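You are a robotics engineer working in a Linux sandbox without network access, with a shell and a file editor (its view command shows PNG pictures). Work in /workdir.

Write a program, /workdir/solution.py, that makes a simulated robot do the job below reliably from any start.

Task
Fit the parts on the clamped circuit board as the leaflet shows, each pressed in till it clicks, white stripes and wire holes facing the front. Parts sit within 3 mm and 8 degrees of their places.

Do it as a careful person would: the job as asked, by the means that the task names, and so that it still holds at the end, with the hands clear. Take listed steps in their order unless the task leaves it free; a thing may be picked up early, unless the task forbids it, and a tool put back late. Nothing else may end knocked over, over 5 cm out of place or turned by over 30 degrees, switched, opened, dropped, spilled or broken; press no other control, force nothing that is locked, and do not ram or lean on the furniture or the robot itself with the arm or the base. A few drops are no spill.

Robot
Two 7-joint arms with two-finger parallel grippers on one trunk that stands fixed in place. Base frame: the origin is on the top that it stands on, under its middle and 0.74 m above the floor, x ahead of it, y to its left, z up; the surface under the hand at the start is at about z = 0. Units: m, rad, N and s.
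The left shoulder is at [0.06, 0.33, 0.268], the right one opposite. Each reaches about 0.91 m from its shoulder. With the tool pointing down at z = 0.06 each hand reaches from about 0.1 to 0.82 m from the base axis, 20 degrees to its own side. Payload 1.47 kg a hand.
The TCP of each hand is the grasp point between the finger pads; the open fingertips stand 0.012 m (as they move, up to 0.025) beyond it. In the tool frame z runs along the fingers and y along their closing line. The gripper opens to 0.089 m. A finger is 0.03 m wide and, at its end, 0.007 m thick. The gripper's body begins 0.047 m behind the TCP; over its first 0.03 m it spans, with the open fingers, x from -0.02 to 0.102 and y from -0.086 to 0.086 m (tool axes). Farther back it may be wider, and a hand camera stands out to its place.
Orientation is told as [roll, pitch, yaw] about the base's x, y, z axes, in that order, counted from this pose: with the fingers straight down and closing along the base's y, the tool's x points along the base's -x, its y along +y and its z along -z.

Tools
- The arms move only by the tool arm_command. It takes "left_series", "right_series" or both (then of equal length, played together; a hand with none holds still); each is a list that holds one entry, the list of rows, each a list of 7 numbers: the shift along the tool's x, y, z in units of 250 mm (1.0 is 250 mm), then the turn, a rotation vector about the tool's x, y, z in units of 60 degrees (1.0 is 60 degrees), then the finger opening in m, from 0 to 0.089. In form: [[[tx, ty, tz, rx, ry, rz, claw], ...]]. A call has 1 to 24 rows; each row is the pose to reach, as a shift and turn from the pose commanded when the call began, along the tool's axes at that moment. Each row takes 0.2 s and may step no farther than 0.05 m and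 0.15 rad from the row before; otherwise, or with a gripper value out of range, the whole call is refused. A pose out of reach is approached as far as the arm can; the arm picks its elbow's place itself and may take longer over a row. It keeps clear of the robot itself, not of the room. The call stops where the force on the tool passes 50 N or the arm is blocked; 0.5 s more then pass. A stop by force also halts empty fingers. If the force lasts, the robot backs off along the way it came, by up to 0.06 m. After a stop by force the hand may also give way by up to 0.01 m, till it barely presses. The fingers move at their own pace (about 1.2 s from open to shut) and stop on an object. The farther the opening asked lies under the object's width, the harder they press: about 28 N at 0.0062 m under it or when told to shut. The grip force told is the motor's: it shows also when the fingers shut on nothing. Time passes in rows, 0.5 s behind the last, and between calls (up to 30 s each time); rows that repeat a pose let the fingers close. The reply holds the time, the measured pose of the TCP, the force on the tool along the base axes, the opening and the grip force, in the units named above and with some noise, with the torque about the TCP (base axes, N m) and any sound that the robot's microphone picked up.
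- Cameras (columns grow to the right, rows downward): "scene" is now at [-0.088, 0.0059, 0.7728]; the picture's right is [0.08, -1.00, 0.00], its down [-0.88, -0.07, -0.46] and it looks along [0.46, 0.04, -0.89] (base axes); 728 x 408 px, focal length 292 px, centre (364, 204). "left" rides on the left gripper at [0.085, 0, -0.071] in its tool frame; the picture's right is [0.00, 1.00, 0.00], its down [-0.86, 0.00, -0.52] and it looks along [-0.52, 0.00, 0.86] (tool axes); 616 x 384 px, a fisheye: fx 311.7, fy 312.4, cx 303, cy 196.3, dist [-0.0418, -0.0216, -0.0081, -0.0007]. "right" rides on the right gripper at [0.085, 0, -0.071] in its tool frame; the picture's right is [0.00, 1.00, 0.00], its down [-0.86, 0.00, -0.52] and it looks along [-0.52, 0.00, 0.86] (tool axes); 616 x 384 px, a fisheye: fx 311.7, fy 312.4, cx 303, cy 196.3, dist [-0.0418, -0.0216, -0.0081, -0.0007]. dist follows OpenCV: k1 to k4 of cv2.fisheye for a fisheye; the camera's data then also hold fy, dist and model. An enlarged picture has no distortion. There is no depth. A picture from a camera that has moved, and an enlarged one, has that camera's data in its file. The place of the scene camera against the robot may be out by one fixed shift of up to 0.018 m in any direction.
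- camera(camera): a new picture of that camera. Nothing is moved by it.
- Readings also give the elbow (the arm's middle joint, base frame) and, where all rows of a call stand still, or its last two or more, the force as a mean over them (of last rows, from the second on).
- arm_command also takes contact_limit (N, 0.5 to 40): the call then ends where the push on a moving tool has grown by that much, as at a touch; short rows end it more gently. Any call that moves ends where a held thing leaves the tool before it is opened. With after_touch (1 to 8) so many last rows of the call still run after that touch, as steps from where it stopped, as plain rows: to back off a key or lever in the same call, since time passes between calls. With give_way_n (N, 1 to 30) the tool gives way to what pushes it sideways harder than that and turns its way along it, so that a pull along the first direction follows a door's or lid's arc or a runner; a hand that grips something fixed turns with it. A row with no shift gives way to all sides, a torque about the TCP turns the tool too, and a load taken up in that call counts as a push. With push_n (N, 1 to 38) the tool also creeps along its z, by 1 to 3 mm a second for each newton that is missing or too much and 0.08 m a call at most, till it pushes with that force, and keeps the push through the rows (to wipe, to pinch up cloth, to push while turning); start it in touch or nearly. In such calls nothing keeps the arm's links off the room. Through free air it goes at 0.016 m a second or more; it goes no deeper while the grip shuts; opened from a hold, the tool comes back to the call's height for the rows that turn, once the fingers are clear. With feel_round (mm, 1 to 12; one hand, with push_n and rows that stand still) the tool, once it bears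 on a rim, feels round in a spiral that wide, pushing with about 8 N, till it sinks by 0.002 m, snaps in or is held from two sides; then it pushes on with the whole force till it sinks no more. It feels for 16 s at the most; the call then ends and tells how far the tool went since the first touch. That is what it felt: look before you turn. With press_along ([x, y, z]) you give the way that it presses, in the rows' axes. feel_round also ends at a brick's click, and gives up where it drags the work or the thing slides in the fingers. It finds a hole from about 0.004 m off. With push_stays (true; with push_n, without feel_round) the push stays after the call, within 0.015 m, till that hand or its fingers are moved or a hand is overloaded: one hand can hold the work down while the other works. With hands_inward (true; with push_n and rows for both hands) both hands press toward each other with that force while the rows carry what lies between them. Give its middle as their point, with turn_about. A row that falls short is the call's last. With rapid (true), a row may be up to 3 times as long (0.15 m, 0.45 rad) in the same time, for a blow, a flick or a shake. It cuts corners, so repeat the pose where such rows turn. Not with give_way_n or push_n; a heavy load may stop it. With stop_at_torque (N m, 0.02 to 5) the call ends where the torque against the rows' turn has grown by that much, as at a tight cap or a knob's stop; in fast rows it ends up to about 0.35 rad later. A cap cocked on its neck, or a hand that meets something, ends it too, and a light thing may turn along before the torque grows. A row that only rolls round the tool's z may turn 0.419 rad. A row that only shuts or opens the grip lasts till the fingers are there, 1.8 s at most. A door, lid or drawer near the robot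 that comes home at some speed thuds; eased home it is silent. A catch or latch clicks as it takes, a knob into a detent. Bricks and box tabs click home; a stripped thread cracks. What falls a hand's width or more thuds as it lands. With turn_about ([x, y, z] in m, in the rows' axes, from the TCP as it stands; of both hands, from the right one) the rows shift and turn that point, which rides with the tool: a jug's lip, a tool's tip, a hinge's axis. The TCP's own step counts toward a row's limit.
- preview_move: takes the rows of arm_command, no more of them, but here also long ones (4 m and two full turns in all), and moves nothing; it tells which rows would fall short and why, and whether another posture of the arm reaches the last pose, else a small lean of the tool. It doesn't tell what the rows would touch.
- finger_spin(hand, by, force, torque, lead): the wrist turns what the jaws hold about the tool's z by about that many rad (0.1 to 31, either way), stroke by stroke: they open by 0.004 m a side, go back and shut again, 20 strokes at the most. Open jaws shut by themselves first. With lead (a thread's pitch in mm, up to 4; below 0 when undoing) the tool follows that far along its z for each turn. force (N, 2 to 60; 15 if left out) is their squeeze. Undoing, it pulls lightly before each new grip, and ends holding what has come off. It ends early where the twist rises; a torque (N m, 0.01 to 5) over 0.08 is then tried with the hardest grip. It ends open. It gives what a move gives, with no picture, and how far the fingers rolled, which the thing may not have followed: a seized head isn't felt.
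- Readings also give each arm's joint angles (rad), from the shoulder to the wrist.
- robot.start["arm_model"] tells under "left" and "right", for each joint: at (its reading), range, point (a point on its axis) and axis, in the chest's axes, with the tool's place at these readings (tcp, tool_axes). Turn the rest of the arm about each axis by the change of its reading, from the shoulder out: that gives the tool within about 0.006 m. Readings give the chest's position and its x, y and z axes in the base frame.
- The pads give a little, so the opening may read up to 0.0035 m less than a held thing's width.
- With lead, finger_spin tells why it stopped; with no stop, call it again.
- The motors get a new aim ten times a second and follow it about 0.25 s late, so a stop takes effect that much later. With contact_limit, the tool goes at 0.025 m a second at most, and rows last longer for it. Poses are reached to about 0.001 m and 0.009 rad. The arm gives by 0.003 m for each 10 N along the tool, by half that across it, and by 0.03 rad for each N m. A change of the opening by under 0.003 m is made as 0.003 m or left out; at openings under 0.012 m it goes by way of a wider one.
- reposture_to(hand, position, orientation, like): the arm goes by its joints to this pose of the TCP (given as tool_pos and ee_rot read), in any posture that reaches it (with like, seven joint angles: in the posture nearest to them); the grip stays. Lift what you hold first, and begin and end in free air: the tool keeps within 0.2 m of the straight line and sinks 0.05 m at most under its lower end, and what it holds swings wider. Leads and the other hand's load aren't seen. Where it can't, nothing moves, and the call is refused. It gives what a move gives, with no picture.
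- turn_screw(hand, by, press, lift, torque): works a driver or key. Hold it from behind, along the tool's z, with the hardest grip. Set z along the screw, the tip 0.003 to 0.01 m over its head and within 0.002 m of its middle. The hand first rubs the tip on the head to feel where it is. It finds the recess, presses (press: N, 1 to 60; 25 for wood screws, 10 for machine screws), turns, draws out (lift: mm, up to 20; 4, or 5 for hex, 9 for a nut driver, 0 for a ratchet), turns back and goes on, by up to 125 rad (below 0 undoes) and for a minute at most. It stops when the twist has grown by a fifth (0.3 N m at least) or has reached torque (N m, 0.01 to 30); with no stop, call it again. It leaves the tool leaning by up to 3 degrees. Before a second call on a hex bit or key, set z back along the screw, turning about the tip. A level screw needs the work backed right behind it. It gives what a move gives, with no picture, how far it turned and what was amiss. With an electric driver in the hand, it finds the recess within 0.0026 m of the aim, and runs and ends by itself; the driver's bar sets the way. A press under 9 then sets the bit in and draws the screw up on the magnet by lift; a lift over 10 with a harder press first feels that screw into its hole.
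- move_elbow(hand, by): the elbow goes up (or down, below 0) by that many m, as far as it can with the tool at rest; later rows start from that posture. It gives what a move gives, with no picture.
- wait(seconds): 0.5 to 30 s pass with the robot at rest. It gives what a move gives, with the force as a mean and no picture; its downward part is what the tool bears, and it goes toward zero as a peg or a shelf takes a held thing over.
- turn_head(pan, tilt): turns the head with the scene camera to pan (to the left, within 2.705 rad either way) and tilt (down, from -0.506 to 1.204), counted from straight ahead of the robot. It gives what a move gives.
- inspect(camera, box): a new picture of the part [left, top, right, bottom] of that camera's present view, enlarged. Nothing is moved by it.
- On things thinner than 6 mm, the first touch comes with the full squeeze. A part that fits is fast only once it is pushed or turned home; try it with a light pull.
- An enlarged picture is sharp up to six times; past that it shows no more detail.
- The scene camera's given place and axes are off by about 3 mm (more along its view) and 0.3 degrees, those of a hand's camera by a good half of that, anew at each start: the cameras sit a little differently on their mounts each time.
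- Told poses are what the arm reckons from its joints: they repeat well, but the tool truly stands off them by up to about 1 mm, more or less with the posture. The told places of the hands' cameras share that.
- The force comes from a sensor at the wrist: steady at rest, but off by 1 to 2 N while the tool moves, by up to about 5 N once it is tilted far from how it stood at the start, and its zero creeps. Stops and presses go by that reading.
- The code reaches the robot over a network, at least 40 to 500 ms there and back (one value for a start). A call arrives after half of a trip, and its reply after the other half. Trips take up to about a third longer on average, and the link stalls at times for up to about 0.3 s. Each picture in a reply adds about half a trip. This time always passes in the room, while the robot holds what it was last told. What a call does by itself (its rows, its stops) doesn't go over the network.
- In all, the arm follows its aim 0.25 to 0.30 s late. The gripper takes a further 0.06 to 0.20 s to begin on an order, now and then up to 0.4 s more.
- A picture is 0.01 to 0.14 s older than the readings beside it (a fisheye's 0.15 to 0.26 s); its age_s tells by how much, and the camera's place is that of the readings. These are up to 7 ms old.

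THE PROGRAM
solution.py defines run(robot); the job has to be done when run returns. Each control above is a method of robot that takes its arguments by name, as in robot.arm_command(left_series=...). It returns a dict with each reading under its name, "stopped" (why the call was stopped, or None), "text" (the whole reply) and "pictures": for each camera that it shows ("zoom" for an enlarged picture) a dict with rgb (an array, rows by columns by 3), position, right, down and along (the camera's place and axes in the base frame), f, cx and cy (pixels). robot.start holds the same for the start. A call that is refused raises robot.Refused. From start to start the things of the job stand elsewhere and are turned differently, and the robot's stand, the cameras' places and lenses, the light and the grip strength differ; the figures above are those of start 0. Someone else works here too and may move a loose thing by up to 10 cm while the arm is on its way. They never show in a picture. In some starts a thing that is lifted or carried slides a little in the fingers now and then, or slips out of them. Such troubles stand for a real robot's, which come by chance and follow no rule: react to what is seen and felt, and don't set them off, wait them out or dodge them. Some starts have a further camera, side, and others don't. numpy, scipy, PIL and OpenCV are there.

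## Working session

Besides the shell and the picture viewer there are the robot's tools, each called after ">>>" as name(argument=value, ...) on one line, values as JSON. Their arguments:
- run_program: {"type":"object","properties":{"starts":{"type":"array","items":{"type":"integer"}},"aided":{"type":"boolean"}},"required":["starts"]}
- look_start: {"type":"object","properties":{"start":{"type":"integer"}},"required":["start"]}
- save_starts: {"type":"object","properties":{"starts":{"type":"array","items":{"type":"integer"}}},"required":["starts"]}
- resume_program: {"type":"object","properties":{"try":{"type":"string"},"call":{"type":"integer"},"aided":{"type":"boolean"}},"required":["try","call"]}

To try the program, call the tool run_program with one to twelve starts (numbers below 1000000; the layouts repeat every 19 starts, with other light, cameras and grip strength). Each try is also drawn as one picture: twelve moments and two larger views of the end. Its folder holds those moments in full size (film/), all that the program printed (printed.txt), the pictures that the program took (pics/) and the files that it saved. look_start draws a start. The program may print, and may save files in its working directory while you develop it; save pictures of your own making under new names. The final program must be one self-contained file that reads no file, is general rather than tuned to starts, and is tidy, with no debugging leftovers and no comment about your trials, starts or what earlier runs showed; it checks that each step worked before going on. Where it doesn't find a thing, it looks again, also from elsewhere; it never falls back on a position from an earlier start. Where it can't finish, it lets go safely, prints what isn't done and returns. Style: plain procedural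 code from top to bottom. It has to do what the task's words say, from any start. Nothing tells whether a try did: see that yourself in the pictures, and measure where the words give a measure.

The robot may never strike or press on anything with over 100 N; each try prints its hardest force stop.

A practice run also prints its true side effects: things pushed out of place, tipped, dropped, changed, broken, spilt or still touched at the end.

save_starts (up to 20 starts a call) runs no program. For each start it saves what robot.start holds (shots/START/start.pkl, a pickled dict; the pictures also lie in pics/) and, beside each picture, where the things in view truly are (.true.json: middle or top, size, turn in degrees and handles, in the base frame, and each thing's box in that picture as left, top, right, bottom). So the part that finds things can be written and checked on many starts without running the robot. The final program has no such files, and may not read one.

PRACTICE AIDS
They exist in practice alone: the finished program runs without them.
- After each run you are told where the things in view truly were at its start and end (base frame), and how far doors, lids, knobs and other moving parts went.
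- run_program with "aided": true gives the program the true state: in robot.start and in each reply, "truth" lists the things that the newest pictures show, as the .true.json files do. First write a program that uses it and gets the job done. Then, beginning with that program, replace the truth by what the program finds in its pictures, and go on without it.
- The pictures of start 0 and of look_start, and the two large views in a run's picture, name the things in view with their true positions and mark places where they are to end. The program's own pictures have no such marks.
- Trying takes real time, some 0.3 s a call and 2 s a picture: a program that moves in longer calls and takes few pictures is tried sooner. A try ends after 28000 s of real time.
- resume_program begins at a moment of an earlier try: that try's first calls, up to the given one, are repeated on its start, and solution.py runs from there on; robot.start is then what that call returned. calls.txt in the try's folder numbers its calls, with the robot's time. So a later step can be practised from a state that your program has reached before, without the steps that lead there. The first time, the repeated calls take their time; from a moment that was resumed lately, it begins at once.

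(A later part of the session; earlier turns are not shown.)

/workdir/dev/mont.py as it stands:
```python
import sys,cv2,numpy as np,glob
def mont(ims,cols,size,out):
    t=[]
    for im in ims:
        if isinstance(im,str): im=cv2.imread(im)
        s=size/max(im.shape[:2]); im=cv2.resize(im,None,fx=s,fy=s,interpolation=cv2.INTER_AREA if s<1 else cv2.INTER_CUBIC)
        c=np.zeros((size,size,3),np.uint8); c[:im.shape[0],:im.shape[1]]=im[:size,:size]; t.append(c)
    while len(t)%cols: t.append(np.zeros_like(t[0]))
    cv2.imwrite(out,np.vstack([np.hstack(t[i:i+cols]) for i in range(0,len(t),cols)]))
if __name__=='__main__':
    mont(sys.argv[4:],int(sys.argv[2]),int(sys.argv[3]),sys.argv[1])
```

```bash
        height = height_over(cell, hand, seat)
        debug("dab", x, y, height / MM, reply["stopped"], cell["reading"][hand + "_contact_force"], (tool_pose(cell, hand)[0] - over_seat(cell, hand, seat, 0)[0]) / MM)
        if height < max(0.004, highest - 0.002):
            return True
        highest = max(highest, height)
        slide(cell, hand, shifted(tool_pose(cell, hand), 0.003 * UP))
        rest(cell)
    return False


def standing_height(cell, hand, kind, seat):
    """How high over its seat a part stands that the hand has let go of, or None if it isn't there."""
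    model = MODELS[kind]
    view = look(cell, hand, place(seat, model["middle"]), 0.04)
    starts = [shifted(seat, height * MM * UP) for height in (0, 2.5, 5)]
    score, pose = best_fit(model, starts, [view], (1.5, 0.8, 0.5), stiffness(np.eye(3), (100, 100, 0.1), (200, 200, 200)))
    debug("standing", model, seat, pose, score, view)
    return pose[0][2] - seat[0][2] if score > 0.5 * LEAST_EVIDENCE else None


def push_home(cell, hand, kind, seat):
    """Press on a part's top with the shut fingertips; True if it clicks or is down."""
    rotation = axes_from(tool_pose(cell, hand)[1][:, 0], -UP)
    on_top = backed_off((seat[0] + UP * MODELS[kind]["top"], rotation), finger_reach(0))
    slide(cell, hand, backed_off(on_top, 0.03))
    set_fingers(cell, hand, 0)
    settle(cell, hand, backed_off(on_top, 0.008))
    slide(cell, hand, backed_off(on_top, -0.002), step=0.001, contact_limit=3)
    clicked = press(cell, hand, 0.016, 34)
    withdraw(cell, hand, HOVER)
    set_fingers(cell, hand, 0.04)
    height = standing_height(cell, hand, kind, seat)
    return height is not None and (clicked or height < 0.0015)


def insert(cell, hand, index):
    """Fit the held part at its place; True once it has clicked home and stays there."""
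    kind = PLACES[index][0]
    for _ in range(3):
        seat = take_aim(cell, hand, index)
        if seat is None:
            break
        if feel_in(cell, hand, seat):
            clicked = press(cell, hand, 0.011, 20)
            if clicked or (look_in_hand(cell, hand) and height_over(cell, hand, seat) < 0.004):
                let_go(cell, hand, 0.004)
                height = standing_height(cell, hand, kind, seat)
                if height is not None and (clicked and height < 0.003 or push_home(cell, hand, kind, seat)):
                    return True
                cell["stale"] = True
        if not still_holds(cell, hand):
            break
        slide(cell, hand, shifted(tool_pose(cell, hand), 0.012 * UP), step=0.004)
    slide(cell, hand, shifted(tool_pose(cell, hand), 0.04 * UP))
    return False


def fit_part(cell, index):
    """Find, take and fit the part for one place, beginning anew after a mishap; True if it is fitted."""
    kind = PLACES[index][0]
    for _ in range(10):
        thing = find_part(cell, kind)
        if thing is None:
            return False
        plan = plan_grasp(cell, thing, ("top", "foot")) or plan_grasp(cell, thing, ("anyhow",))
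        debug("plan", kind, plan and {k: v for k, v in plan.items() if k != "tool"})
        if plan is None:
            thing["tried"].add(kind)
        elif pick(cell, thing, plan) and plan["role"] != "anyhow":
            hand = plan["hand"]
            if plan["role"] == "foot":
                hand = OTHER[hand] if hand_over(cell, hand) else None
            if hand and insert(cell, hand, index):
                cell["fitted"].append(as_thing(kind, seat_on(cell["board"], index)))
                return True
        for hand in HANDS:
            put_down(cell, hand)
    return False


def run(robot):
    start = robot.start
    everywhere = box(standing(0, 0), (-1000, -1000, 0), (1000, 1000, 60))
    cell = {"robot": robot, "reading": start, "lens": start["pictures"], "arm": {hand: read_arm(start, hand) for hand in HANDS},
            "width": {hand: start[hand + "_width"] for hand in HANDS}, "asked": dict.fromkeys(HANDS, OPEN),
            "holds": dict.fromkeys(HANDS), "mount": dict.fromkeys((*HANDS, "scene"), np.zeros(3)),
            "mat": dict.fromkeys((*HANDS, "scene")), "tall": [box(standing(0, 0), (520, -400, 0), (800, 400, 270))],
            "low": [everywhere], "loose": [], "fitted": [], "failed": [], "rounds": 0, "stale": False}
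    if not learn_cell(cell):
        print("Not done: the circuit board was not found, so no part is fitted.")
        return
    missing = []
    for index, (kind, _, _) in enumerate(PLACES):
        cell["to fit"] = list(dict.fromkeys(missing + [later for later, _, _ in PLACES[index:]]))
        debug("=====", index, kind, cell["reading"]["time_s"])
        if not fit_part(cell, index):
            missing.append(kind)
    for hand in HANDS:
        park(cell, hand)
    print("Not done: " + ", ".join(missing) + " not fitted." if missing else "All parts are fitted and clicked home.")
E
python - <<'E'
p='/workdir/src/b_models.py'; s=open(p).read()
s=s.replace('''PLACES = [''','''# How far up from its underside (mm) the fingers reach that hold a part by its foot.
FOOT = {"mains terminal": 6.5, "output terminal": 6.5, "dimming module": 7, "film capacitor": 8, "output capacitor": 10,
        "ring choke": 7, "transistor cooler": 12, "transformer": 11, "bulk capacitor": 15}
PLACES = [''')
open(p,'w').write(s)
E
cat > dev/dbg.py <<'E'


import os, time
np.set_printoptions(precision=3, suppress=True, linewidth=250)
_N = [0]
def _ov(v, model, pose, text, start=None):
    im = np.clip((v['rgb'][..., ::-1] / 255.) ** 0.8 * 255, 0, 255).astype(np.uint8)
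    for ps, col in ((start, (0, 0, 255)), (pose, (0, 255, 0))):
        if ps is None: continue
        p, d, w = visible_edges(model, place(invert(ps), v['at']))
        for q in project(v, place(ps, p))[::2]: cv2.circle(im, tuple((q * 16).astype(int).tolist()), 14, col, -1, cv2.LINE_AA, 4)
    cv2.putText(im, text, (4, 30), 0, 0.9, (0, 255, 255), 2)
    return im
def _save(tag, ims, views, **k):
    _N[0] += 1
    cv2.imwrite(f'd{_N[0]:03d}_{tag}.jpg', np.hstack(ims))
    import pickle
    pickle.dump(dict(k, views=[{a: (cv2.imencode('.png', b)[1] if a == 'rgb' else b) for a, b in v.items() if isinstance(a, str) and a not in ('paints', 'colours')} for v in views]), open(f'd{_N[0]:03d}_{tag}.pkl', 'wb'))
    return f'd{_N[0]:03d}'
def debug(tag, *a):
    if tag == 'swing' and not a[-1]: return
    if tag == 'map':
        odd, wt, spots = a; _N[0] += 1
        im = (np.dstack([odd, odd, np.maximum(odd, (wt < 1e-3) * .4)]).clip(0, 1) * 255).astype(np.uint8)
        cv2.imwrite(f'd{_N[0]:03d}_map.jpg', np.ascontiguousarray(im.transpose(1, 0, 2)[::-1, ::-1]))
        a = [f'd{_N[0]:03d}'] + [f"\n    {s['point'][:2]} {s['strength']:.2f} {np.array(s['looks']).round(2)}" for s in spots]
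    elif tag == 'examine':
        wanted, middle, (score, pose, kind), views = a
        n = _save('examine', [_ov(v, MODELS[kind or wanted], pose, f'{kind} {score:.0f}') for v in views], views, wanted=wanted, point=middle, kind=kind, pose=pose) if views else 'NOVIEW'
        a = [n, wanted, middle, '->', kind, round(max(score, -99))] + ([place(pose, MODELS[kind]['middle']), 'tilt', round(np.degrees(np.arccos(pose[1][2, 2])))] if kind else [])
    elif tag in ('last look', 'in hand', 'standing'):
        model, start, pose, score, v = a; kind = [k for k in MODELS if MODELS[k] is model][0]
        n = _save(tag.replace(' ', ''), [_ov(v, model, pose, f'{tag} {np.round(score)}', start)], [v], kind=kind, start=start, pose=pose)
        R = v['tool'][1] if tag == 'in hand' else np.eye(3)
        a = [n, v['camera'], np.round(score), ((place(pose, model['middle']) - place(start, model['middle'])) @ R / MM).round(1), np.degrees(turn_between(start[1], pose[1]) @ R).round(1)]
    with open('log.txt', 'a') as f: print(f'{time.process_time():.0f}', tag, *a, file=f)
E
cat > build.sh <<'E'
#!/bin/bash
cd /workdir
if [ "$1" = final ]; then cat src/*.py | grep -v '^\s*debug(' > solution.py; else cat src/*.py dev/dbg.py > solution.py; fi
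python -c "import solution" && wc -l solution.py
E
chmod +x build.sh; ./build.sh
```

```text
1739 solution.py
```

```bash
cd /workdir; wc -l src/*.py
```

```text
   94 src/a_head.py
  154 src/b_models.py
  289 src/c_vision.py
   56 src/c_xboard.py
  148 src/d_arms.py
  170 src/e_move.py
   31 src/f_calib.py
  197 src/f_survey.py
  125 src/g_find.py
  228 src/h_grasp.py
  211 src/i_fit.py
 1703 total
```

>>> run_program(starts=[0])

```text
start 0: the program did not end by itself; ended at 25491 s after 15009 calls; force stops 37, the hardest at 81 N; side effects: db film on the floor; db out0 on the floor; driver board leaflet on the floor; insertion bench carton was pushed out of place; db bulk1 is still touched; picture: runs/010_start0/film.png
truly, at the start (base frame, m): mains terminal middle [0.511, 0.345, 0.007], turned -59.0 degrees; film capacitor middle [0.534, -0.359, 0.006], turned -132.0 degrees; ring choke middle [0.269, 0.161, 0.009], turned -43.0 degrees; dimming module middle [0.147, -0.123, 0.008], turned 166.0 degrees; bulk capacitor middle [0.241, 0.293, 0.011], turned -129.0 degrees; bulk capacitor middle [0.29, 0.419, 0.011], turned 179.0 degrees; power transformer middle [0.5, -0.077, 0.017], turned -163.0 degrees; transistor cooler middle [0.433, 0.161, 0.012], turned 123.0 degrees; output capacitor middle [0.201, -0.2, 0.008], turned -145.0 degrees; output capacitor middle [0.25, -0.146, 0.008], turned 36.0 degrees; output terminal middle [0.498, -0.132, 0.007], turned -88.0 degrees; leaflet middle [0.656, -0.072, 0.133], turned -85.0 degrees; left kitting block middle [0.37, 0.28, 0.006], turned -90.0 degrees; right kitting block middle [0.37, -0.28, 0.006], turned -90.0 degrees
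truly, at the end (base frame, m): mains terminal middle [0.282, 0.123, 0.007], turned -105.0 degrees; film capacitor middle [-0.935, -1.545, -0.734], turned 171.0 degrees; ring choke middle [0.392, 0.157, 0.014], turned -78.0 degrees; dimming module middle [0.257, 0.038, 0.008], turned -74.0 degrees; bulk capacitor middle [0.147, 0.371, 0.011], turned -41.0 degrees; bulk capacitor middle [0.408, 0.0, 0.049], turned -90.0 degrees; power transformer middle [0.559, -0.086, 0.019], turned -150.0 degrees; transistor cooler middle [0.345, -0.044, 0.042], turned -90.0 degrees; output capacitor middle [-0.628, -0.295, -0.732], turned 28.0 degrees; output capacitor middle [0.383, -0.087, 0.032], turned -33.0 degrees; output terminal middle [0.293, -0.024, 0.007], turned -150.0 degrees; left kitting block middle [0.366, 0.282, 0.006], turned -91.0 degrees; right kitting block middle [0.338, -0.296, 0.006], turned -93.0 degrees
```

```bash
cd /workdir; ls runs/010_start0 | wc -l; ls runs/010_start0 | tail -5; du -sh runs/010_start0; cat runs/010_start0/printed.txt | head; wc -l runs/010_start0/log.txt; grep -v settle runs/010_start0/log.txt | head -70 | cut -c1-260
```

```text
2239
film.png
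log.txt
pics
printed.txt
solution.py
2.0G	runs/010_start0
8531 runs/010_start0/log.txt
7 board [0.379 0.003 0.023] 28
8 map d001 
    [ 0.5   -0.073] 0.99 [38.99  0.01  0.49  0.   -0.36] 
    [0.292 0.42 ] 0.91 [30.72  0.    0.    0.   -0.41] 
    [ 0.533 -0.358] 0.90 [28.    0.    0.75  0.    0.09] 
    [0.434 0.171] 0.85 [30.98  0.    0.    0.    0.04] 
    [ 0.147 -0.118] 0.84 [24.74  0.    0.    0.    0.34] 
    [0.269 0.16 ] 0.80 [26.91  0.37  0.05  0.   -0.22] 
    [0.241 0.297] 0.77 [26.38  0.    0.    0.   -0.54] 
    [ 0.247 -0.144] 0.73 [21.63  0.    0.    0.78 -0.16] 
    [ 0.491 -0.128] 0.71 [22.98  0.    0.    0.    0.01] 
    [ 0.201 -0.194] 0.68 [21.26  0.    0.    0.55 -0.06] 
    [0.511 0.345] 0.65 [19.39  1.    0.    0.    0.3 ] 
    [0.722 0.147] 0.50 [15.62  0.    0.    0.    0.02] 
    [0.072 0.406] 0.47 [18.76  0.    0.    0.    0.01] 
    [ 0.047 -0.402] 0.41 [18.65  0.    0.    0.   -0.1 ] 
    [0.042 0.401] 0.36 [10.2   0.    0.    0.    0.01] 
    [0.665 0.164] 0.33 [11.83  0.    0.    0.    0.26] 
    [ 0.526 -0.083] 0.33 [ 2.83  0.    0.24  0.   -0.15] 
    [ 0.517 -0.052] 0.29 [ 2.83  0.    0.    0.   -0.39]
8 cell {'left': array([-0.001, -0.001, -0.001]), 'right': array([ 0.001, -0.001,  0.003]), 'scene': array([0., 0., 0.])} {'left': array([0.572, 0.05 , 4.814], dtype=float32), 'right': array([ 0.151, -0.005,  4.835], dtype=float32), 'scene': None} [-0.008  0.01
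8 ===== 0 mains terminal 41.4
10 fits {'mains terminal': 86, 'ring choke': 6}
10 examine d002 mains terminal [0.511 0.345 0.012] -> mains terminal 86 [0.511 0.346 0.007] tilt 91
10 plan mains terminal {'merit': np.float64(2.4607215991444114), 'tips': array([0.524, 0.354, 0.002]), 'width': np.float64(0.026000000000000006), 'opening': np.float64(0.04000000000000001), 'role': 'foot', 'hand': 'left'}
10 last look d003 left 101.0 [-0.2 -0.1  0. ] [-0.  0. -0.]
10 grip left mains terminal 0.026000000000000006 0.026 26.8
11 in hand d004 left [56. 61. 39.] [-0.1 -0.9  0.1] [ 0.  -0.2 -0. ]
11 taking [-42.854   0.     19.796] 0.02601403390184117 60.0
11 grip right mains terminal 0.02601403390184117 0.026 26.9
12 in hand d005 right [67. 67. 72.] [0.1 1.8 2.6] [0.1 2.  0.1]
12 aim 8 [ 1.234 -0.283  0.   ]
12 in hand d006 right [122. 122.  71.] [ 0.4  0.5 -0.1] [-0.   0.5  0. ]
12 aim 8 [ 1.075 -0.317 -0.   ]
12 dab 0 0 0.8051222898809752 stopped in row 11 (right hand): the force on the tool changed by as much as was asked; the commanded pose now lies on the row's line, as far along as the tool got [-0.1, -0.3, 1.1] [0.096 0.118 0.809]
12 press stopped in row 15 (right hand): the force on the tool changed by as much as was asked; the commanded pose now lies on the row's line, as far along as the tool got None None -0.20000000000000007 [345.1  92.   60.5] 0.026
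13 in hand d007 right [114. 114.  76.] [-0.1  0.4 -0.2] [0.  0.1 0. ]
13 standing d008 right 88.0 [-0.   0.1  1.5] [-0.2  0.  -0.1]
13 press None snap None 28.599999999999998 [346.6  95.1  65.1] 0.0
13 standing d009 right 119.0 [-0.   0.1  0.2] [-0.1  0.  -0.1]
13 ===== 1 output terminal 167.9
16 fits {'output terminal': 63, 'dimming module': 4, 'transistor cooler': -26, 'bulk capacitor': -34}
16 examine d010 output terminal [ 0.491 -0.128  0.012] -> output terminal 63 [ 0.499 -0.13   0.006] tilt 90
16 plan output terminal {'merit': np.float64(1.777463370651314), 'tips': array([ 0.514, -0.129,  0.005]), 'width': np.float64(0.018000000000000006), 'opening': np.float64(0.03200000000000001), 'role': 'foot', 'hand': 'right'}
16 last look d011 right 74.0 [-1.3 -2.3  0. ] [0. 0. 0.]
16 grip right output terminal 0.018000000000000006 0.018 19.5
17 in hand d012 right [ 2.  1. -2.] [-0.  -0.1  0.1] [-0.  0.  0.]
21 put down right [ 0.24  -0.014  0.109]
23 map d013 
    [ 0.499 -0.075] 0.99 [39.29  0.02  0.53  0.   -0.38] 
    [0.291 0.42 ] 0.91 [30.66  0.    0.    0.   -0.43] 
    [ 0.534 -0.359] 0.90 [28.    0.    0.77  0.    0.08] 
    [0.643 0.173] 0.90 [36.33  0.    0.    0.    0.39] 
    [0.039 0.417] 0.87 [32.68  0.    0.    0.    0.04] 
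    [ 0.147 -0.118] 0.85 [24.82  0.    0.    0.    0.34] 
    [0.435 0.165] 0.85 [30.85  0.    0.    0.    0.09] 
    [0.243 0.297] 0.79 [27.06  0.    0.    0.   -0.61] 
    [ 0.244 -0.143] 0.74 [21.73  0.    0.    0.77 -0.15] 
    [0.234 0.024] 0.72 [20.69  0.    0.    0.    0.18] 
    [ 0.2   -0.194] 0.69 [21.82  0.    0.    0.54 -0.06] 
    [0.01  0.431] 0.68 [15.49  0.    0.    0.   -0.01] 
    [0.268 0.161] 0.66 [25.14  0.37  0.06  0.   -0.29] 
    [0.63  0.199] 0.63 [11.83  0.    0.    0.    0.28] 
    [0.673 0.16 ] 0.60 [12.49  0.    0.    0.    0.61] 
    [0.721 0.148] 0.54 [16.37  0.    0.    0.   -0.03] 
    [ 0.474 -0.065] 0.28 [ 2.83  0.    0.    0.   -0.64] 
    [0.457 0.155] 0.22 [2.83 0.   0.   0.   0.15]
26 fits {'output terminal': 60, 'dimming module': 11, 'transistor cooler': -30, 'bulk capacitor': -41}
26 examine d014 output terminal [0.234 0.024 0.012] -> output terminal 61 [0.234 0.024 0.006] tilt 90
26 plan output terminal {'merit': np.float64(2.296533516684104), 'tips': array([0.224, 0.012, 0.002]), 'width': np.float64(0.018000000000000006), 'opening': np.float64(0.03200000000000001), 'role': 'foot', 'hand': 'left'}
```

```bash
cd /workdir; L=runs/010_start0/log.txt; grep "=====" $L; cut -d' ' -f2 $L | sort | uniq -c | sort -rn | head -20; grep -v "settle\|^    \[" $L | sed 's/np.float64//g; s/stopped in row \([0-9]*\) ([a-z]* hand): the force on the tool changed by as much as was asked; the commanded pose now lies on the row.s line, as far along as the tool got/LIM\1/; s/\([0-9]\.[0-9][0-9][0-9]\)[0-9]*/\1/g' | sed -n 30,125p | cut -c1-200
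```

```text
8 ===== 0 mains terminal 41.4
13 ===== 1 output terminal 167.9
376 ===== 2 dimming module 1155.8
7026 ===== 3 film capacitor 15195.0
7149 ===== 4 output capacitor 16415.2
7283 ===== 5 output capacitor 19593.1
7447 ===== 6 ring choke 21838.9
7513 ===== 7 transistor cooler 22451.6
7756 ===== 8 transformer 23294.5
7810 ===== 9 bulk capacitor 23598.6
   2729 fits
   1906 settle
   1805 
   1050 examine
    499 dab
    101 in
     90 map
     61 grip
     57 plan
     55 aim
     45 last
     34 swing
     32 put
     18 taking
     17 press
     10 =====
      9 refused
      6 standing
      5 LOST
      1 cell
21 put down right [ 0.24  -0.014  0.109]
23 map d013 
26 fits {'output terminal': 60, 'dimming module': 11, 'transistor cooler': -30, 'bulk capacitor': -41}
26 examine d014 output terminal [0.234 0.024 0.012] -> output terminal 61 [0.234 0.024 0.006] tilt 90
26 plan output terminal {'merit': (2.296), 'tips': array([0.224, 0.012, 0.002]), 'width': (0.018), 'opening': (0.032), 'role': 'foot', 'hand': 'left'}
26 last look d015 left 74.0 [ 1.6 -2.   0. ] [ 0.  -0.   0.1]
26 grip left output terminal 0.018 0.018 20.3
27 in hand d016 left [28. 28. 34.] [ 0.  -0.7  0. ] [-0. -0. -0.]
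27 taking [-43.      0.     20.614] 0.018 76.0
27 grip right output terminal 0.018 0.018 19.8
27 LOST right output terminal 0.010
29 map d017 
32 fits {'output terminal': 12, 'dimming module': 90, 'transistor cooler': -6, 'bulk capacitor': -32}
32 examine d018 output terminal [ 0.147 -0.119  0.012] -> dimming module 89 [ 0.147 -0.12   0.007] tilt 90
35 fits {'output terminal': 21, 'dimming module': 33, 'transistor cooler': 124, 'bulk capacitor': 4}
36 examine d019 output terminal [0.433 0.174 0.012] -> transistor cooler 124 [0.434 0.161 0.011] tilt 102
36 examine NOVIEW output terminal [ 0.051 -0.44   0.012] -> None -99
40 fits {'output terminal': -3, 'dimming module': -8, 'transistor cooler': 9, 'bulk capacitor': -25}
42 fits {'output terminal': -9, 'dimming module': -13, 'transistor cooler': -20, 'bulk capacitor': -45}
45 fits {'output terminal': 1, 'dimming module': -7, 'transistor cooler': -19, 'bulk capacitor': -22}
48 fits {'output terminal': -2, 'dimming module': -1, 'transistor cooler': -16, 'bulk capacitor': -42}
51 fits {'output terminal': -5, 'dimming module': -2, 'transistor cooler': -25, 'bulk capacitor': -21}
51 examine d020 output terminal [0.725 0.149 0.012] -> dimming module 3 [0.712 0.143 0.009] tilt 36
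51 examine NOVIEW output terminal [0.086 0.403 0.012] -> None -99
55 fits {'output terminal': -10, 'dimming module': -21, 'ring choke': 83, 'transistor cooler': -20, 'bulk capacitor': -24}
55 examine d021 output terminal [0.268 0.161 0.012] -> ring choke 84 [0.27  0.161 0.009] tilt 98
58 fits {'output terminal': 4, 'dimming module': -10, 'transistor cooler': -22, 'bulk capacitor': 96}
59 examine d022 output terminal [0.242 0.295 0.012] -> bulk capacitor 97 [0.241 0.293 0.011] tilt 91
62 fits {'output terminal': 12, 'dimming module': 3, 'transistor cooler': -5, 'bulk capacitor': 105}
63 examine d023 output terminal [0.292 0.42  0.012] -> bulk capacitor 104 [0.29  0.42  0.011] tilt 90
64 map d024 
67 fits {'output terminal': -5, 'dimming module': -4, 'transistor cooler': -18, 'bulk capacitor': -26}
70 fits {'output terminal': -6, 'dimming module': -17, 'transistor cooler': -33, 'bulk capacitor': -58}
73 fits {'output terminal': 1, 'dimming module': -7, 'transistor cooler': -17, 'bulk capacitor': -25}
76 fits {'output terminal': 0, 'dimming module': -2, 'transistor cooler': -31, 'bulk capacitor': -32}
78 fits {'output terminal': -4, 'dimming module': -9, 'transistor cooler': -25, 'bulk capacitor': -28}
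79 examine d025 output terminal [0.722 0.145 0.012] -> output terminal 1 [0.695 0.146 0.016] tilt 136
82 fits {'output terminal': 14, 'dimming module': 93, 'transistor cooler': -29, 'bulk capacitor': -38}
82 examine d026 output terminal [ 0.148 -0.118  0.012] -> dimming module 93 [ 0.148 -0.123  0.007] tilt 91
85 fits {'output terminal': 25, 'dimming module': 35, 'transistor cooler': 121, 'bulk capacitor': -1}
85 examine d027 output terminal [0.435 0.17  0.012] -> transistor cooler 121 [0.433 0.161 0.011] tilt 101
89 fits {'output terminal': 1, 'dimming module': -19, 'output capacitor': 78, 'transistor cooler': -40, 'bulk capacitor': -45}
89 examine d028 output terminal [ 0.201 -0.195  0.012] -> output capacitor 78 [ 0.2   -0.197  0.008] tilt 91
90 examine NOVIEW output terminal [ 0.08  -0.403  0.012] -> None -99
95 fits {'output terminal': -10, 'dimming module': -18, 'film capacitor': -14, 'ring choke': 70, 'transistor cooler': -32, 'transformer': -83, 'bulk capacitor': -31}
95 examine d029 output terminal [0.269 0.16  0.012] -> ring choke 73 [0.27  0.161 0.009] tilt 98
98 fits {'output terminal': 12, 'dimming module': 2, 'transistor cooler': -2, 'bulk capacitor': 100}
99 examine d030 output terminal [0.292 0.42  0.012] -> bulk capacitor 101 [0.29  0.419 0.011] tilt 90
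102 fits {'output terminal': -15, 'dimming module': -21, 'output capacitor': 75, 'transistor cooler': -18, 'bulk capacitor': -45}
103 examine d031 output terminal [ 0.247 -0.143  0.012] -> output capacitor 75 [ 0.248 -0.142  0.008] tilt 91
106 fits {'output terminal': 4, 'dimming module': -11, 'transistor cooler': -21, 'bulk capacitor': 102}
107 examine d032 output terminal [0.243 0.296 0.012] -> bulk capacitor 102 [0.241 0.293 0.011] tilt 91
111 fits {'output terminal': -12, 'dimming module': -21, 'film capacitor': 96, 'transistor cooler': -43, 'transformer': -101, 'bulk capacitor': -43}
112 examine d033 output terminal [ 0.534 -0.357  0.012] -> film capacitor 96 [ 0.534 -0.359  0.006] tilt 90
116 fits {'output terminal': 3, 'dimming module': 7, 'film capacitor': 19, 'transistor cooler': 10, 'transformer': 156, 'bulk capacitor': 11}
117 examine d034 output terminal [ 0.502 -0.073  0.012] -> transformer 156 [ 0.499 -0.077  0.017] tilt 0
117 examine NOVIEW output terminal [ 0.057 -0.402  0.012] -> None -99
120 fits {'output terminal': -5, 'dimming module': 2, 'transistor cooler': 10, 'bulk capacitor': -31}
123 fits {'output terminal': -18, 'dimming module': 2, 'transistor cooler': 3, 'bulk capacitor': -26}
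126 fits {'output terminal': -17, 'dimming module': 0, 'transistor cooler': 2, 'bulk capacitor': -23}
129 fits {'output terminal': 0, 'dimming module': 1, 'transistor cooler': 4, 'bulk capacitor': -21}
131 fits {'output terminal': 7, 'dimming module': 1, 'transistor cooler': -8, 'bulk capacitor': -5}
131 examine d035 output terminal [0.379 0.14  0.017] -> transistor cooler 17 [0.361 0.14  0.019] tilt 77
134 fits {'output terminal': -11, 'dimming module': -3, 'transistor cooler': 9, 'bulk capacitor': -27}
137 fits {'output terminal': -12, 'dimming module': -4, 'transistor cooler': 3, 'bulk capacitor': -5}
140 fits {'output terminal': -13, 'dimming module': 3, 'transistor cooler': 3, 'bulk capacitor': -5}
143 fits {'output terminal': -18, 'dimming module': -6, 'transistor cooler': 28, 'bulk capacitor': -6}
146 fits {'output terminal': -6, 'dimming module': -7, 'transistor cooler': 13, 'bulk capacitor': -14}
146 examine d036 output terminal [ 0.379 -0.134  0.017] -> transistor cooler 30 [ 0.407 -0.134  0.018] tilt 90
148 map d037 
151 fits {'output terminal': 19, 'dimming module': 33, 'transistor cooler': 124, 'bulk capacitor': -1}
151 examine d038 output terminal [0.437 0.176 0.012] -> transistor cooler 123 [0.434 0.162 0.012] tilt 101
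154 fits {'output terminal': 9, 'dimming module': 88, 'transistor cooler': -14, 'bulk capacitor': -33}
155 examine d039 output terminal [ 0.147 -0.118  0.012] -> dimming module 89 [ 0.148 -0.123  0.007] tilt 90
155 examine NOVIEW output terminal [0.007 0.392 0.012] -> None -99
156 examine NOVIEW output terminal [ 0.006 -0.4    0.012] -> None -99
159 fits {'output terminal': -1, 'dimming module': -4, 'transistor cooler': -18, 'bulk capacitor': -26}
162 fits {'output terminal': -4, 'dimming module': -3, 'transistor cooler': -27, 'bulk capacitor': -47}
164 fits {'output terminal': -2, 'dimming module': -8, 'transistor cooler': 4, 'bulk capacitor': -22}
167 fits {'output terminal': -1, 'dimming module': -3, 'transistor cooler': -10, 'bulk capacitor': -31}
170 fits {'output terminal': -2, 'dimming module': -2, 'transistor cooler': -23, 'bulk capacitor': -27}
170 examine d040 output terminal [0.722 0.149 0.012] -> transistor cooler 4 [0.697 0.152 0.021] tilt 104
173 fits {'output terminal': 3, 'dimming module': -9, 'transistor cooler': -17, 'bulk capacitor': 104}
174 examine d041 output terminal [0.241 0.297 0.012] -> bulk capacitor 104 [0.241 0.293 0.01 ] tilt 91
178 fits {'output terminal': -10, 'dimming module': -18, 'ring choke': 75, 'transistor cooler': -31, 'bulk capacitor': -31}
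178 examine d042 output terminal [0.269 0.159 0.012] -> ring choke 76 [0.27  0.161 0.009] tilt 99
181 fits {'output terminal': 10, 'dimming module': 3, 'transistor cooler': -6, 'bulk capacitor': 107}
181 examine d043 output terminal [0.291 0.42  0.012] -> bulk capacitor 106 [0.29  0.419 0.011] tilt 90
185 fits {'output terminal': 1, 'dimming module': -18, 'output capacitor': 76, 'transistor cooler': -39, 'bulk capacitor': -47}
185 examine d044 output terminal [ 0.2   -0.195  0.012] -> output capacitor 76 [ 0.2   -0.197  0.008] tilt 92
189 fits {'output terminal': -17, 'dimming module': -24, 'output capacitor': 76, 'transistor cooler': -16, 'bulk capacitor': -46}
189 examine d045 output terminal [ 0.247 -0.142  0.012] -> output capacitor 76 [ 0.248 -0.142  0.007] tilt 90
194 fits {'output terminal': -20, 'dimming module': -23, 'film capacitor': 83, 'transistor cooler': -28, 'transformer': -96, 'bulk capacitor': -40}
194 examine d046 output terminal [ 0.533 -0.357  0.012] -> film capacitor 84 [ 0.534 -0.356  0.005] tilt 91
199 fits {'output terminal': -14, 'dimming module': -9, 'film capacitor': -6, 'transistor cooler': -3, 'transformer': -78, 'bulk capacitor': 3}
203 fits {'output terminal': -46, 'dimming module': -17, 'film capacitor': -39, 'transistor cooler': -15, 'transformer': -99, 'bulk capacitor': -50}
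```

```bash
cd /workdir/runs/010_start0; python ../../dev/mont.py /workdir/pics/m.png 4 450 d003*.jpg d004*.jpg d005*.jpg d006*.jpg d011*.jpg d012*.jpg d015*.jpg d016*.jpg; cat > /workdir/lg <<'E'
#!/bin/bash
# usage: lg run [grep -v pattern]
grep -v "${2:-settle\|fits}\|^    \[" /workdir/runs/$1/log.txt | sed 's/np.float64//g; s/array//g; s/stopped in row \([0-9]*\) ([a-z]* hand): the force on the tool changed by as much as was asked; the commanded pose now lies on the row.s line, as far along as the tool got/LIM\1/; s/\([0-9]\.[0-9][0-9][0-9]\)[0-9]*/\1/g; s/  */ /g'| cut -c1-220
E
chmod +x /workdir/lg; grep settle log.txt | head -24 | cut -c1-100; sed -n 1,100p calls.txt | awk '{printf "%s:%s ", $2, substr($4,1,4)}'
```

```text
10 settle [-0.013  0.351  0.421] [-0.    -0.001  0.   ]
10 settle [0.287 0.351 0.021] [-0.001  0.006  0.   ]
10 settle [ 0.287 -0.549 -0.179] [-0.002 -0.002  0.001]
10 settle [-0.713  0.451 -0.179] [-0.    -0.001  0.001]
11 settle [ 0.517  0.813 -0.095] [ 0.001 -0.002 -0.002]
11 settle [-0.083 -0.387 -0.195] [-0.005  0.004  0.005]
11 settle [ 0.117 -0.187 -0.095] [-0.005  0.004 -0.004]
11 settle [ 0.117 -0.087 -0.095] [ 0.004 -0.004 -0.002]
12 settle [-0.604  0.118 -0.191] [-0.001 -0.004  0.005]
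12 settle [ 0.296  0.118 -0.291] [-0.002  0.005 -0.004]
12 settle [ 0.296  0.118 -0.391] [-0.002 -0.004  0.005]
12 settle [-0.104 -0.482  0.409] [0.007 0.005 0.005]
13 settle [ 0.592 -0.402  0.039] [0.001 0.002 0.001]
13 settle [-0.508  0.498  0.139] [0.001 0.002 0.001]
13 settle [ 0.492 -0.302  0.039] [0.001 0.002 0.001]
13 settle [-0.008  0.498 -0.061] [-0.005 -0.004 -0.006]
16 settle [-0.055 -0.141  0.092] [-0.007 -0.002 -0.007]
16 settle [-0.155  0.059  0.092] [0.002 0.007 0.002]
26 settle [ 1.224  0.633 -0.263] [-0.002  0.004 -0.001]
26 settle [ 0.124 -0.367 -0.163] [-0.002  0.004 -0.001]
26 settle [-1.176 -0.667 -0.063] [-0.003 -0.005 -0.001]
26 settle [0.424 0.333 0.137] [0.003 0.002 0.001]
27 settle [-0.08   0.293 -0.196] [0.001 0.002 0.   ]
364 settle [ 0.212 -0.485 -0.189] [ 0.001 -0.005  0.005]
3.6:repo 6.3:repo 9.0:repo 10.1:turn 11.2:wait 11.5:came 13.1:repo 14.1:wait 14.2:insp 16.1:repo 17.2:wait 17.3:insp 20.6:repo 21.7:wait 21.7:insp 24.6:repo 26.5:repo 27.8:repo 28.9:wait 28.9:insp 30.9:repo 31.9:wait 32.0:insp 35.3:repo 36.4:wait 36.5:insp 40.3:repo 41.4:wait 41.4:insp 46.1:repo 48.8:repo 52.0:repo 53.1:wait 53.2:insp 55.2:arm_ 56.3:wait 56.4:insp 60.1:arm_ 61.9:repo 62.9:wait 63.0:insp 64.0:arm_ 65.0:wait 67.2:arm_ 68.3:wait 69.1:arm_ 70.2:wait 71.0:arm_ 72.1:wait 72.9:arm_ 74.0:wait 75.9:arm_ 77.7:arm_ 80.1:arm_ 82.5:repo 84.2:repo 86.5:repo 88.6:repo 89.7:wait 89.8:insp 91.2:arm_ 92.3:wait 94.3:arm_ 95.3:wait 96.2:arm_ 97.2:wait 98.0:arm_ 99.1:wait 99.9:arm_ 101.0:wait 102.9:arm_ 104.1:arm_ 105.5:arm_ 107.9:repo 110.2:repo 116.0:repo 117.4:arm_ 118.5:wait 118.6:insp 120.1:arm_ 121.2:wait 121.3:insp 122.9:arm_ 123.9:wait 124.7:arm_ 125.8:wait 126.6:arm_ 127.7:wait 128.5:arm_ 129.6:wait 132.7:arm_ 133.8:wait 137.4:arm_ 138.5:wait 139.6:wait 139.7:insp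 141.9:arm_ 143.1:arm_ 144.1:wait 144.2:insp 
```

View /workdir/pics/m.png

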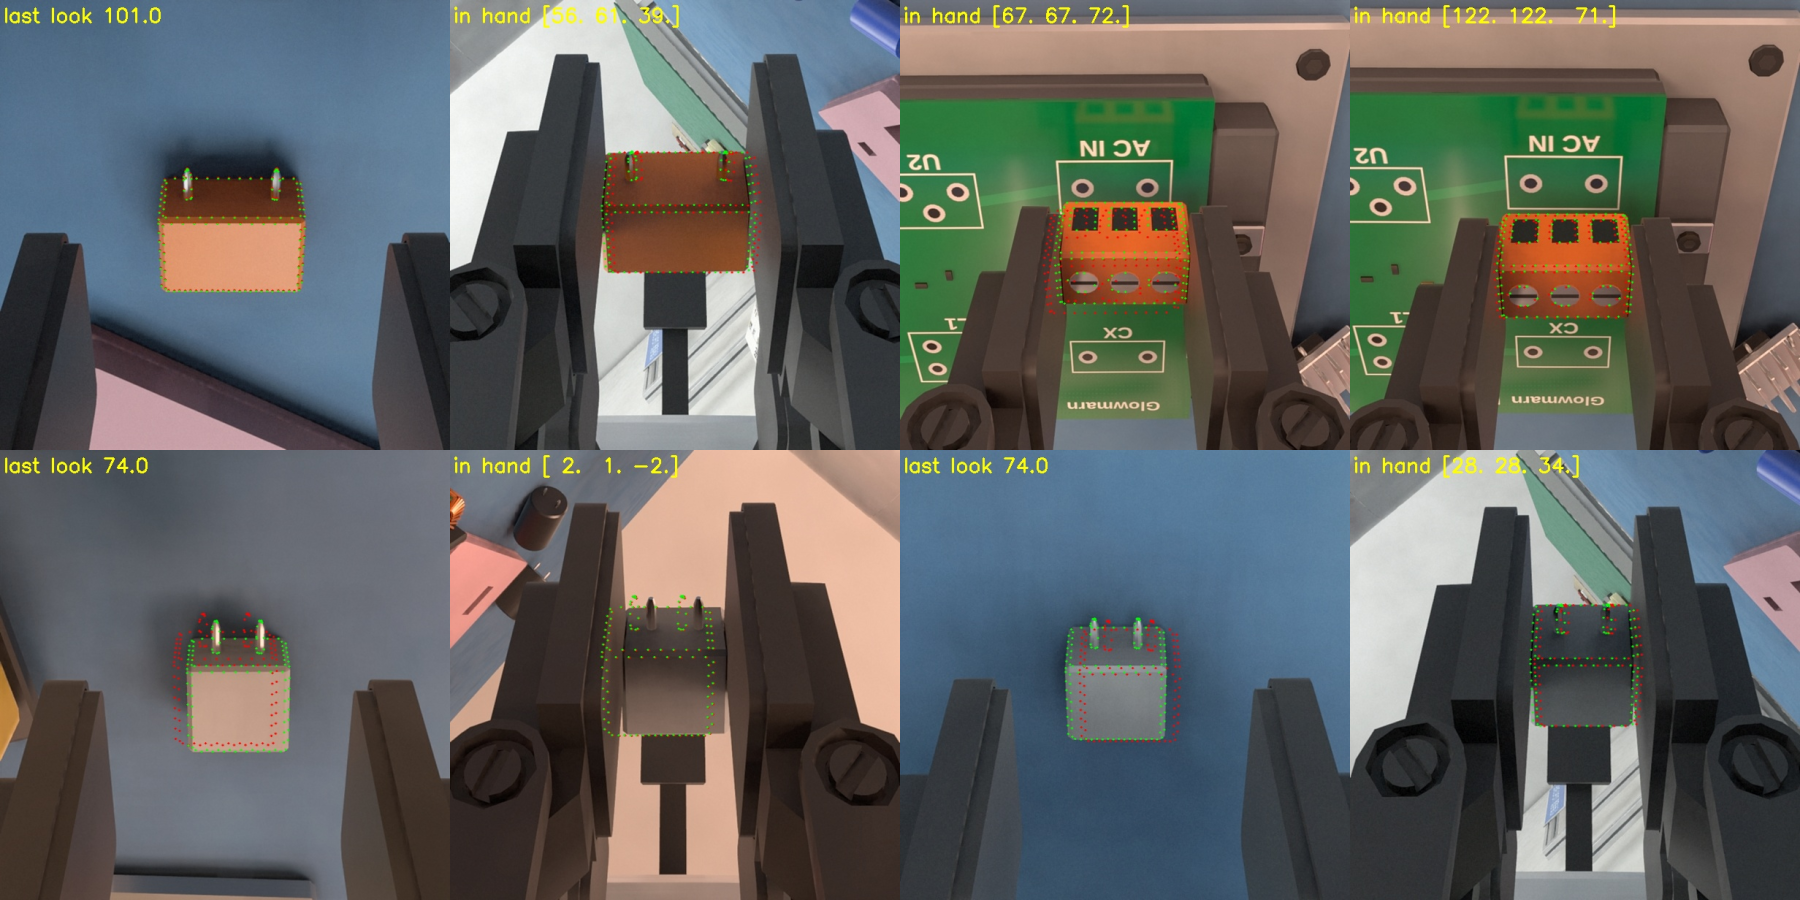

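```bash
cd /workdir; ./lg 010_start0 'settle\|fits\|examine\|map\|dab\| aim ' | sed -n 22,135p | cut -c1-170
```

```text
21 put down right [ 0.24 -0.014 0.109]
26 plan output terminal {'merit': (2.296), 'tips': ([0.224, 0.012, 0.002]), 'width': (0.018), 'opening': (0.032), 'role': 'foot', 'hand': 'left'}
26 last look d015 left 74.0 [ 1.6 -2. 0. ] [ 0. -0. 0.1]
26 grip left output terminal 0.018 0.018 20.3
27 in hand d016 left [28. 28. 34.] [ 0. -0.7 0. ] [-0. -0. -0.]
27 taking [-43. 0. 20.614] 0.018 76.0
27 grip right output terminal 0.018 0.018 19.8
27 LOST right output terminal 0.010
364 plan output terminal {'merit': (2.463), 'tips': ([ 0.341, -0.085, 0.029]), 'width': (0.014), 'opening': (0.028), 'role': 'foot', 'hand': 'right'}
364 last look d052 right 67.0 [-0.6 1. 0. ] [0. 0. 0.1]
365 grip right output terminal 0.014 0.014 21.5
365 in hand d053 right [-12. -4. 11.] [0.8 0.7 1.2] [0. 0.2 0. ]
370 put down right [ 0.239 -0.015 0.109]
374 plan output terminal {'merit': (2.112), 'tips': ([0.222, 0.006, 0.005]), 'width': (0.014), 'opening': (0.028), 'role': 'foot', 'hand': 'left'}
375 last look d056 left 79.0 [ 1.3 -2. 0. ] [-0. 0. 0.]
375 grip left output terminal 0.014 0.014 20.4
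375 in hand d057 left [33. 35. 38.] [-0.1 -0.7 -0.1] [ 0. -0.3 -0. ]
375 taking [-42.969 0. 16.735] 0.014 88.0
375 grip right output terminal 0.014 0.014 17.7
376 in hand d058 right [48. 47. 51.] [0.2 0.4 0.2] [ 0. -0.1 0. ]
376 press LIM12 snap None -0.2 [346.1 -91.4 57.4] 0.014
376 standing d059 right 50.0 [0. 0. 0.2] [ 0. 0.1 -0. ]
376 ===== 2 dimming module 1155.8
379 plan dimming module {'merit': (2.396), 'tips': ([ 0.143, -0.135, 0.002]), 'width': (0.022), 'opening': (0.036), 'role': 'foot', 'hand': 'left'}
379 last look d061 left 95.0 [ 1.5 -2.4 -0. ] [-0. -0. 0.1]
379 grip left dimming module 0.022 0.022 27.4
379 LOST left dimming module 0.011
384 plan dimming module {'merit': (1.861), 'tips': ([ 0.142, -0.137, 0.005]), 'width': (0.022), 'opening': (0.036), 'role': 'foot', 'hand': 'left'}
384 last look d064 left 95.0 [ 1.4 -2.7 -0. ] [ 0. -0. 0.]
384 grip left dimming module 0.022 0.022 27.2
385 in hand d065 left [42. 45. 13.] [-0.3 -0.6 0.2] [-0. 0.6 -0. ]
385 taking [-42.962 0. 17.994] 0.022 112.0
385 grip right dimming module 0.022 0.022 27.2
385 LOST right dimming module 0.014
583 plan dimming module {'merit': (1.255), 'tips': ([0.363, 0.055, 0.031]), 'width': (0.022), 'opening': (0.029), 'role': 'foot', 'hand': 'left'}
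584 last look d093 left 88.0 [0.7 0.4 0. ] [ 0. -0. -0.2]
584 grip left dimming module 0.022 0.022 27.3
584 in hand d094 left [42. 42. 13.] [ 0.2 -0.3 0.6] [-0. 1.2 0. ]
584 taking [-42.963 0. 21.297] 0.022 96.0
584 grip right dimming module 0.022 0.022 27.5
585 in hand d095 right [14. 14. 12.] [-0.5 -0.2 -0.3] [-0. 0.1 -0. ]
585 in hand d096 right [18. 19. 11.] [-0.3 0.1 -0.1] [ 0. 0.2 -0. ]
586 press LIM14 None None -0.199 [350.9 48.6 63.6] 0.022
586 in hand d097 right [31. 30. 25.] [ 0.3 -0. 0.1] [-0. 1.3 0. ]
587 in hand d098 right [19. 22. 15.] [-0.1 -0.1 -0.1] [0. 0.6 0. ]
587 in hand d099 right [25. 25. 16.] [0. 0.1 0. ] [0. 0.5 0. ]
588 in hand d100 right [26. 26. 18.] [ 0.2 -0.1 0.1] [0. 0.4 0. ]
589 in hand d101 right [28. 28. 17.] [-0.3 0.1 -0.3] [0. 0.4 0. ]
589 press LIM14 None None 0.1 [357.1 46. 62.3] 0.022
589 in hand d102 right [21. 20. 17.] [-0.3 -0.3 -0.2] [-0. 0.3 0. ]
595 put down right [0.357 0.047 0.115]
763 plan dimming module {'merit': (3.208), 'tips': ([0.353, 0.047, 0.037]), 'width': (0.015), 'opening': (0.029), 'role': 'top', 'hand': 'right'}
763 last look d128 right 58.0 [-0.2 -0.3 0. ] [ 0. -0. -0.]
763 grip right dimming module 0.015 0.014 18.5
763 in hand d129 right [25. 24. 25.] [-0.1 0.3 -0. ] [ 0. -0.3 0. ]
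764 press LIM16 None None -0.200 [350.9 44.1 61.2] 0.014
764 in hand d130 right [31. 31. 26.] [-0.4 0.1 -0.5] [ 0. -0. -0.]
765 in hand d131 right [26. 26. 23.] [-0.1 0.2 -0.2] [ 0. 0. -0.]
766 in hand d132 right [26. 26. 25.] [-0.7 0.1 -0.6] [ 0. -0.1 0. ]
772 put down right [0.347 0.049 0.115]
981 plan dimming module {'merit': (3.202), 'tips': ([0.348, 0.047, 0.036]), 'width': (0.022), 'opening': (0.036), 'role': 'top', 'hand': 'right'}
982 last look d160 right 58.0 [-2.1 -0.7 0. ] [-0. -0. -0.]
982 grip right dimming module 0.022 0.022 27.3
982 in hand d161 right [22. 22. 16.] [ 0.1 -0.1 -0.1] [ 0. 0.2 -0. ]
983 in hand d162 right [13. 20. 7.] [ 0. -0. -0.4] [-0. 0.8 -0. ]
984 press LIM15 None None 0.100 [350.8 49.1 61.3] 0.022
984 in hand d163 right [19. 24. 16.] [-0.5 -0. -0.3] [-0. -1.6 -0. ]
985 in hand d164 right [12. 16. 10.] [-0.1 -0.1 0.1] [-0. -1.5 -0. ]
990 put down right [0.348 0.049 0.117]
1146 swing left [ 0.539 -0.167 0.203] [ 0.843 0.625 0.051 1.323 -0.357 0.995 1.047] 5022.9 stopped (left hand): the force on the tool passed its limit at 53 N (the readin
1353 plan dimming module {'merit': (2.107), 'tips': ([0.346, 0.032, 0.035]), 'width': (0.015), 'opening': (0.029), 'role': 'anyhow', 'hand': 'right'}
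1353 last look d199 right 39.0 [0. 1.1 0. ] [-0. 0. 0.1]
1353 grip right dimming module 0.015 0.015 18.3
1358 put down right [0.345 0.041 0.119]
2519 swing right [0.289 0.301 0.103] [ 1.112 0.678 0.053 1.522 0.363 0.766 -1.186] 7204.0 stopped (right hand): the force on the tool passed its limit at 50 N (the readin
2519 swing right [0.258 0.25 0.131] [ 1.27 0.549 0.002 1.579 -0.116 0.987 1.335] 7206.1 stopped (right hand): the force on the tool passed its limit at 59 N (the readings
2519 swing right [0.289 0.301 0.103] [ 1.112 0.678 0.053 1.522 0.363 0.766 -1.186] 7207.4 stopped (right hand): the force on the tool passed its limit at 50 N (the readin
2520 swing right [ 0.53 -0.469 0.293] [-0.288 0.059 -0.001 1.78 0.003 1.327 -0.837] 7208.6 stopped (right hand): the held thing left the tool; the commanded pose is now t
2594 swing right [0.286 0.08 0.103] [ 0.929 0.308 0.018 2.017 0.32 1.05 -2.389] 7400.5 stopped (right hand): the force on the tool passed its limit at 71 N (the readings 
2594 swing right [0.316 0.041 0.103] [ 0.858 0.083 0.005 2.38 0.573 0.638 -1.689] 7401.7 stopped (right hand): the force on the tool passed its limit at 59 N (the reading
2594 swing right [ 0.298 -0.004 0.103] [ 0.969 -0.148 -0.017 2.76 0.166 0.184 -0.252] 7403.2 stopped (right hand): the force on the tool passed its limit at 81 N (the rea
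2595 swing right [0.251 0.08 0.131] [ 1.093 0.1 0.006 2.209 0.115 0.881 -2.117] 7404.6 stopped (right hand): the force on the tool passed its limit at 57 N (the readings 
2595 swing right [0.298 0.072 0.131] [ 1.003 0.092 0.002 2.243 0.128 0.765 -1.18 ] 7405.9 stopped (right hand): the force on the tool passed its limit at 59 N (the readin
2595 swing right [0.286 0.08 0.103] [ 0.929 0.308 0.018 2.017 0.32 1.05 -2.389] 7407.0 stopped (right hand): the force on the tool passed its limit at 53 N (the readings 
2595 swing right [0.251 0.08 0.131] [ 1.093 0.1 0.006 2.209 0.115 0.881 -2.117] 7408.4 stopped (right hand): the force on the tool passed its limit at 55 N (the readings 
2595 swing right [0.298 0.072 0.131] [ 1.003 0.092 0.002 2.243 0.128 0.765 -1.18 ] 7409.7 stopped (right hand): the force on the tool passed its limit at 65 N (the readin
2595 swing right [0.196 0.08 0.143] [ 1.312 -0.037 0.016 2.364 -0.276 0.785 -1.621] 7410.9 stopped (right hand): the force on the tool passed its limit at 57 N (the readi
2980 swing right [0.474 0.065 0.103] [ 0.672 0.692 0.006 1.402 0.219 1.33 -2.547] 8049.2 stopped (right hand): the force on the tool passed its limit at 60 N (the reading
2980 swing right [0.503 0.026 0.103] [ 0.541 0.467 0.027 1.817 0.439 0.892 -1.813] 8050.7 stopped (right hand): the force on the tool passed its limit at 58 N (the readin
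2980 swing right [ 0.485 -0.019 0.103] [ 0.612 0.214 0.009 2.282 0.417 0.353 -0.797] 8054.4 stopped (right hand): the force on the tool passed its limit at 50 N (the read
3115 plan dimming module {'merit': (2.295), 'tips': ([0.253, 0.047, 0.002]), 'width': (0.022), 'opening': (0.036), 'role': 'foot', 'hand': 'right'}
3115 last look d339 right 89.0 [ 2. -0.8 0. ] [-0. 0. 0.1]
3115 grip right dimming module 0.022 0.022 27.1
3116 in hand d340 right [-5. -0. -2.] [-0.6 -0. -0.4] [ 0. 1.1 -0. ]
3120 put down right [ 0.24 -0.014 0.109]
3154 plan dimming module {'merit': (1.423), 'tips': ([0.222, 0.012, 0.002]), 'width': (0.022), 'opening': (0.036), 'role': 'foot', 'hand': 'left'}
3154 last look d345 left 89.0 [0.3 0.4 0. ] [ 0. -0. 0.]
3154 grip left dimming module 0.022 0.022 26.8
3155 in hand d346 left [27. 25. 7.] [-0.4 -0.4 -0.3] [-0. 0. 0.]
3155 taking [-42.963 0. 19.618] 0.022 100.0
3155 grip right dimming module 0.022 0.022 28.0
3155 in hand d347 right [15. 15. 14.] [ 0. -0.2 0.1] [ 0. 0.4 -0. ]
3155 press LIM16 None None 0.399 [346.6 46.2 64.1] 0.022
3156 in hand d348 right [23. 28. 18.] [-0.4 0.1 -0.2] [ 0. 0.2 -0. ]
3156 in hand d349 right [19. 25. 14.] [ 0. 0.1 -0.1] [ 0. 0.6 -0. ]
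3157 in hand d350 right [21. 21. 18.] [ 0. -0. 0.1] [0. 0.6 0. ]
3158 in hand d351 right [22. 23. 17.] [-0.2 0. -0.1] [0. 0.9 0. ]
3163 put down right [0.35 0.049 0.118]
3376 swing right [ 0.531 -0.121 0.103] [ 0.29 0.367 0.003 1.951 0.421 0.951 -2.07 ] 9443.7 stopped (right hand): the force on the tool passed its limit at 50 N (the readi
4111 swing left [0.299 0.056 0.103] [ 1.009 -0.026 0.003 2.46 -0.392 0.915 2.332] 10656.5 stopped (left hand): the force on the tool passed its limit at 70 N (the reading
4111 swing left [0.288 0.14 0.103] [ 0.645 -0.143 -0.075 2.569 0.207 1.023 -2.704] 10658.5 stopped (left hand): the force on the tool passed its limit at 70 N (the readin
5004 refused right [-0.192 0.009 0.072 1.894 0.14 1.311 -1.485] [ 1.178 0.995 0.004 0.904 0.325 1.39 -2.044] it found no way there; nothing moved
5004 refused right [ 0.497 0.503 0.028 1.396 0.237 1.354 -1.768] [ 1.178 0.995 0.004 0.904 0.325 1.39 -2.044] it found no way there; nothing moved
5004 refused right [ 0.808 0.75 0.063 1.148 0.244 1.37 -1.885] [ 1.178 0.995 0.004 0.904 0.325 1.39 -2.044] it found no way there; nothing moved
```

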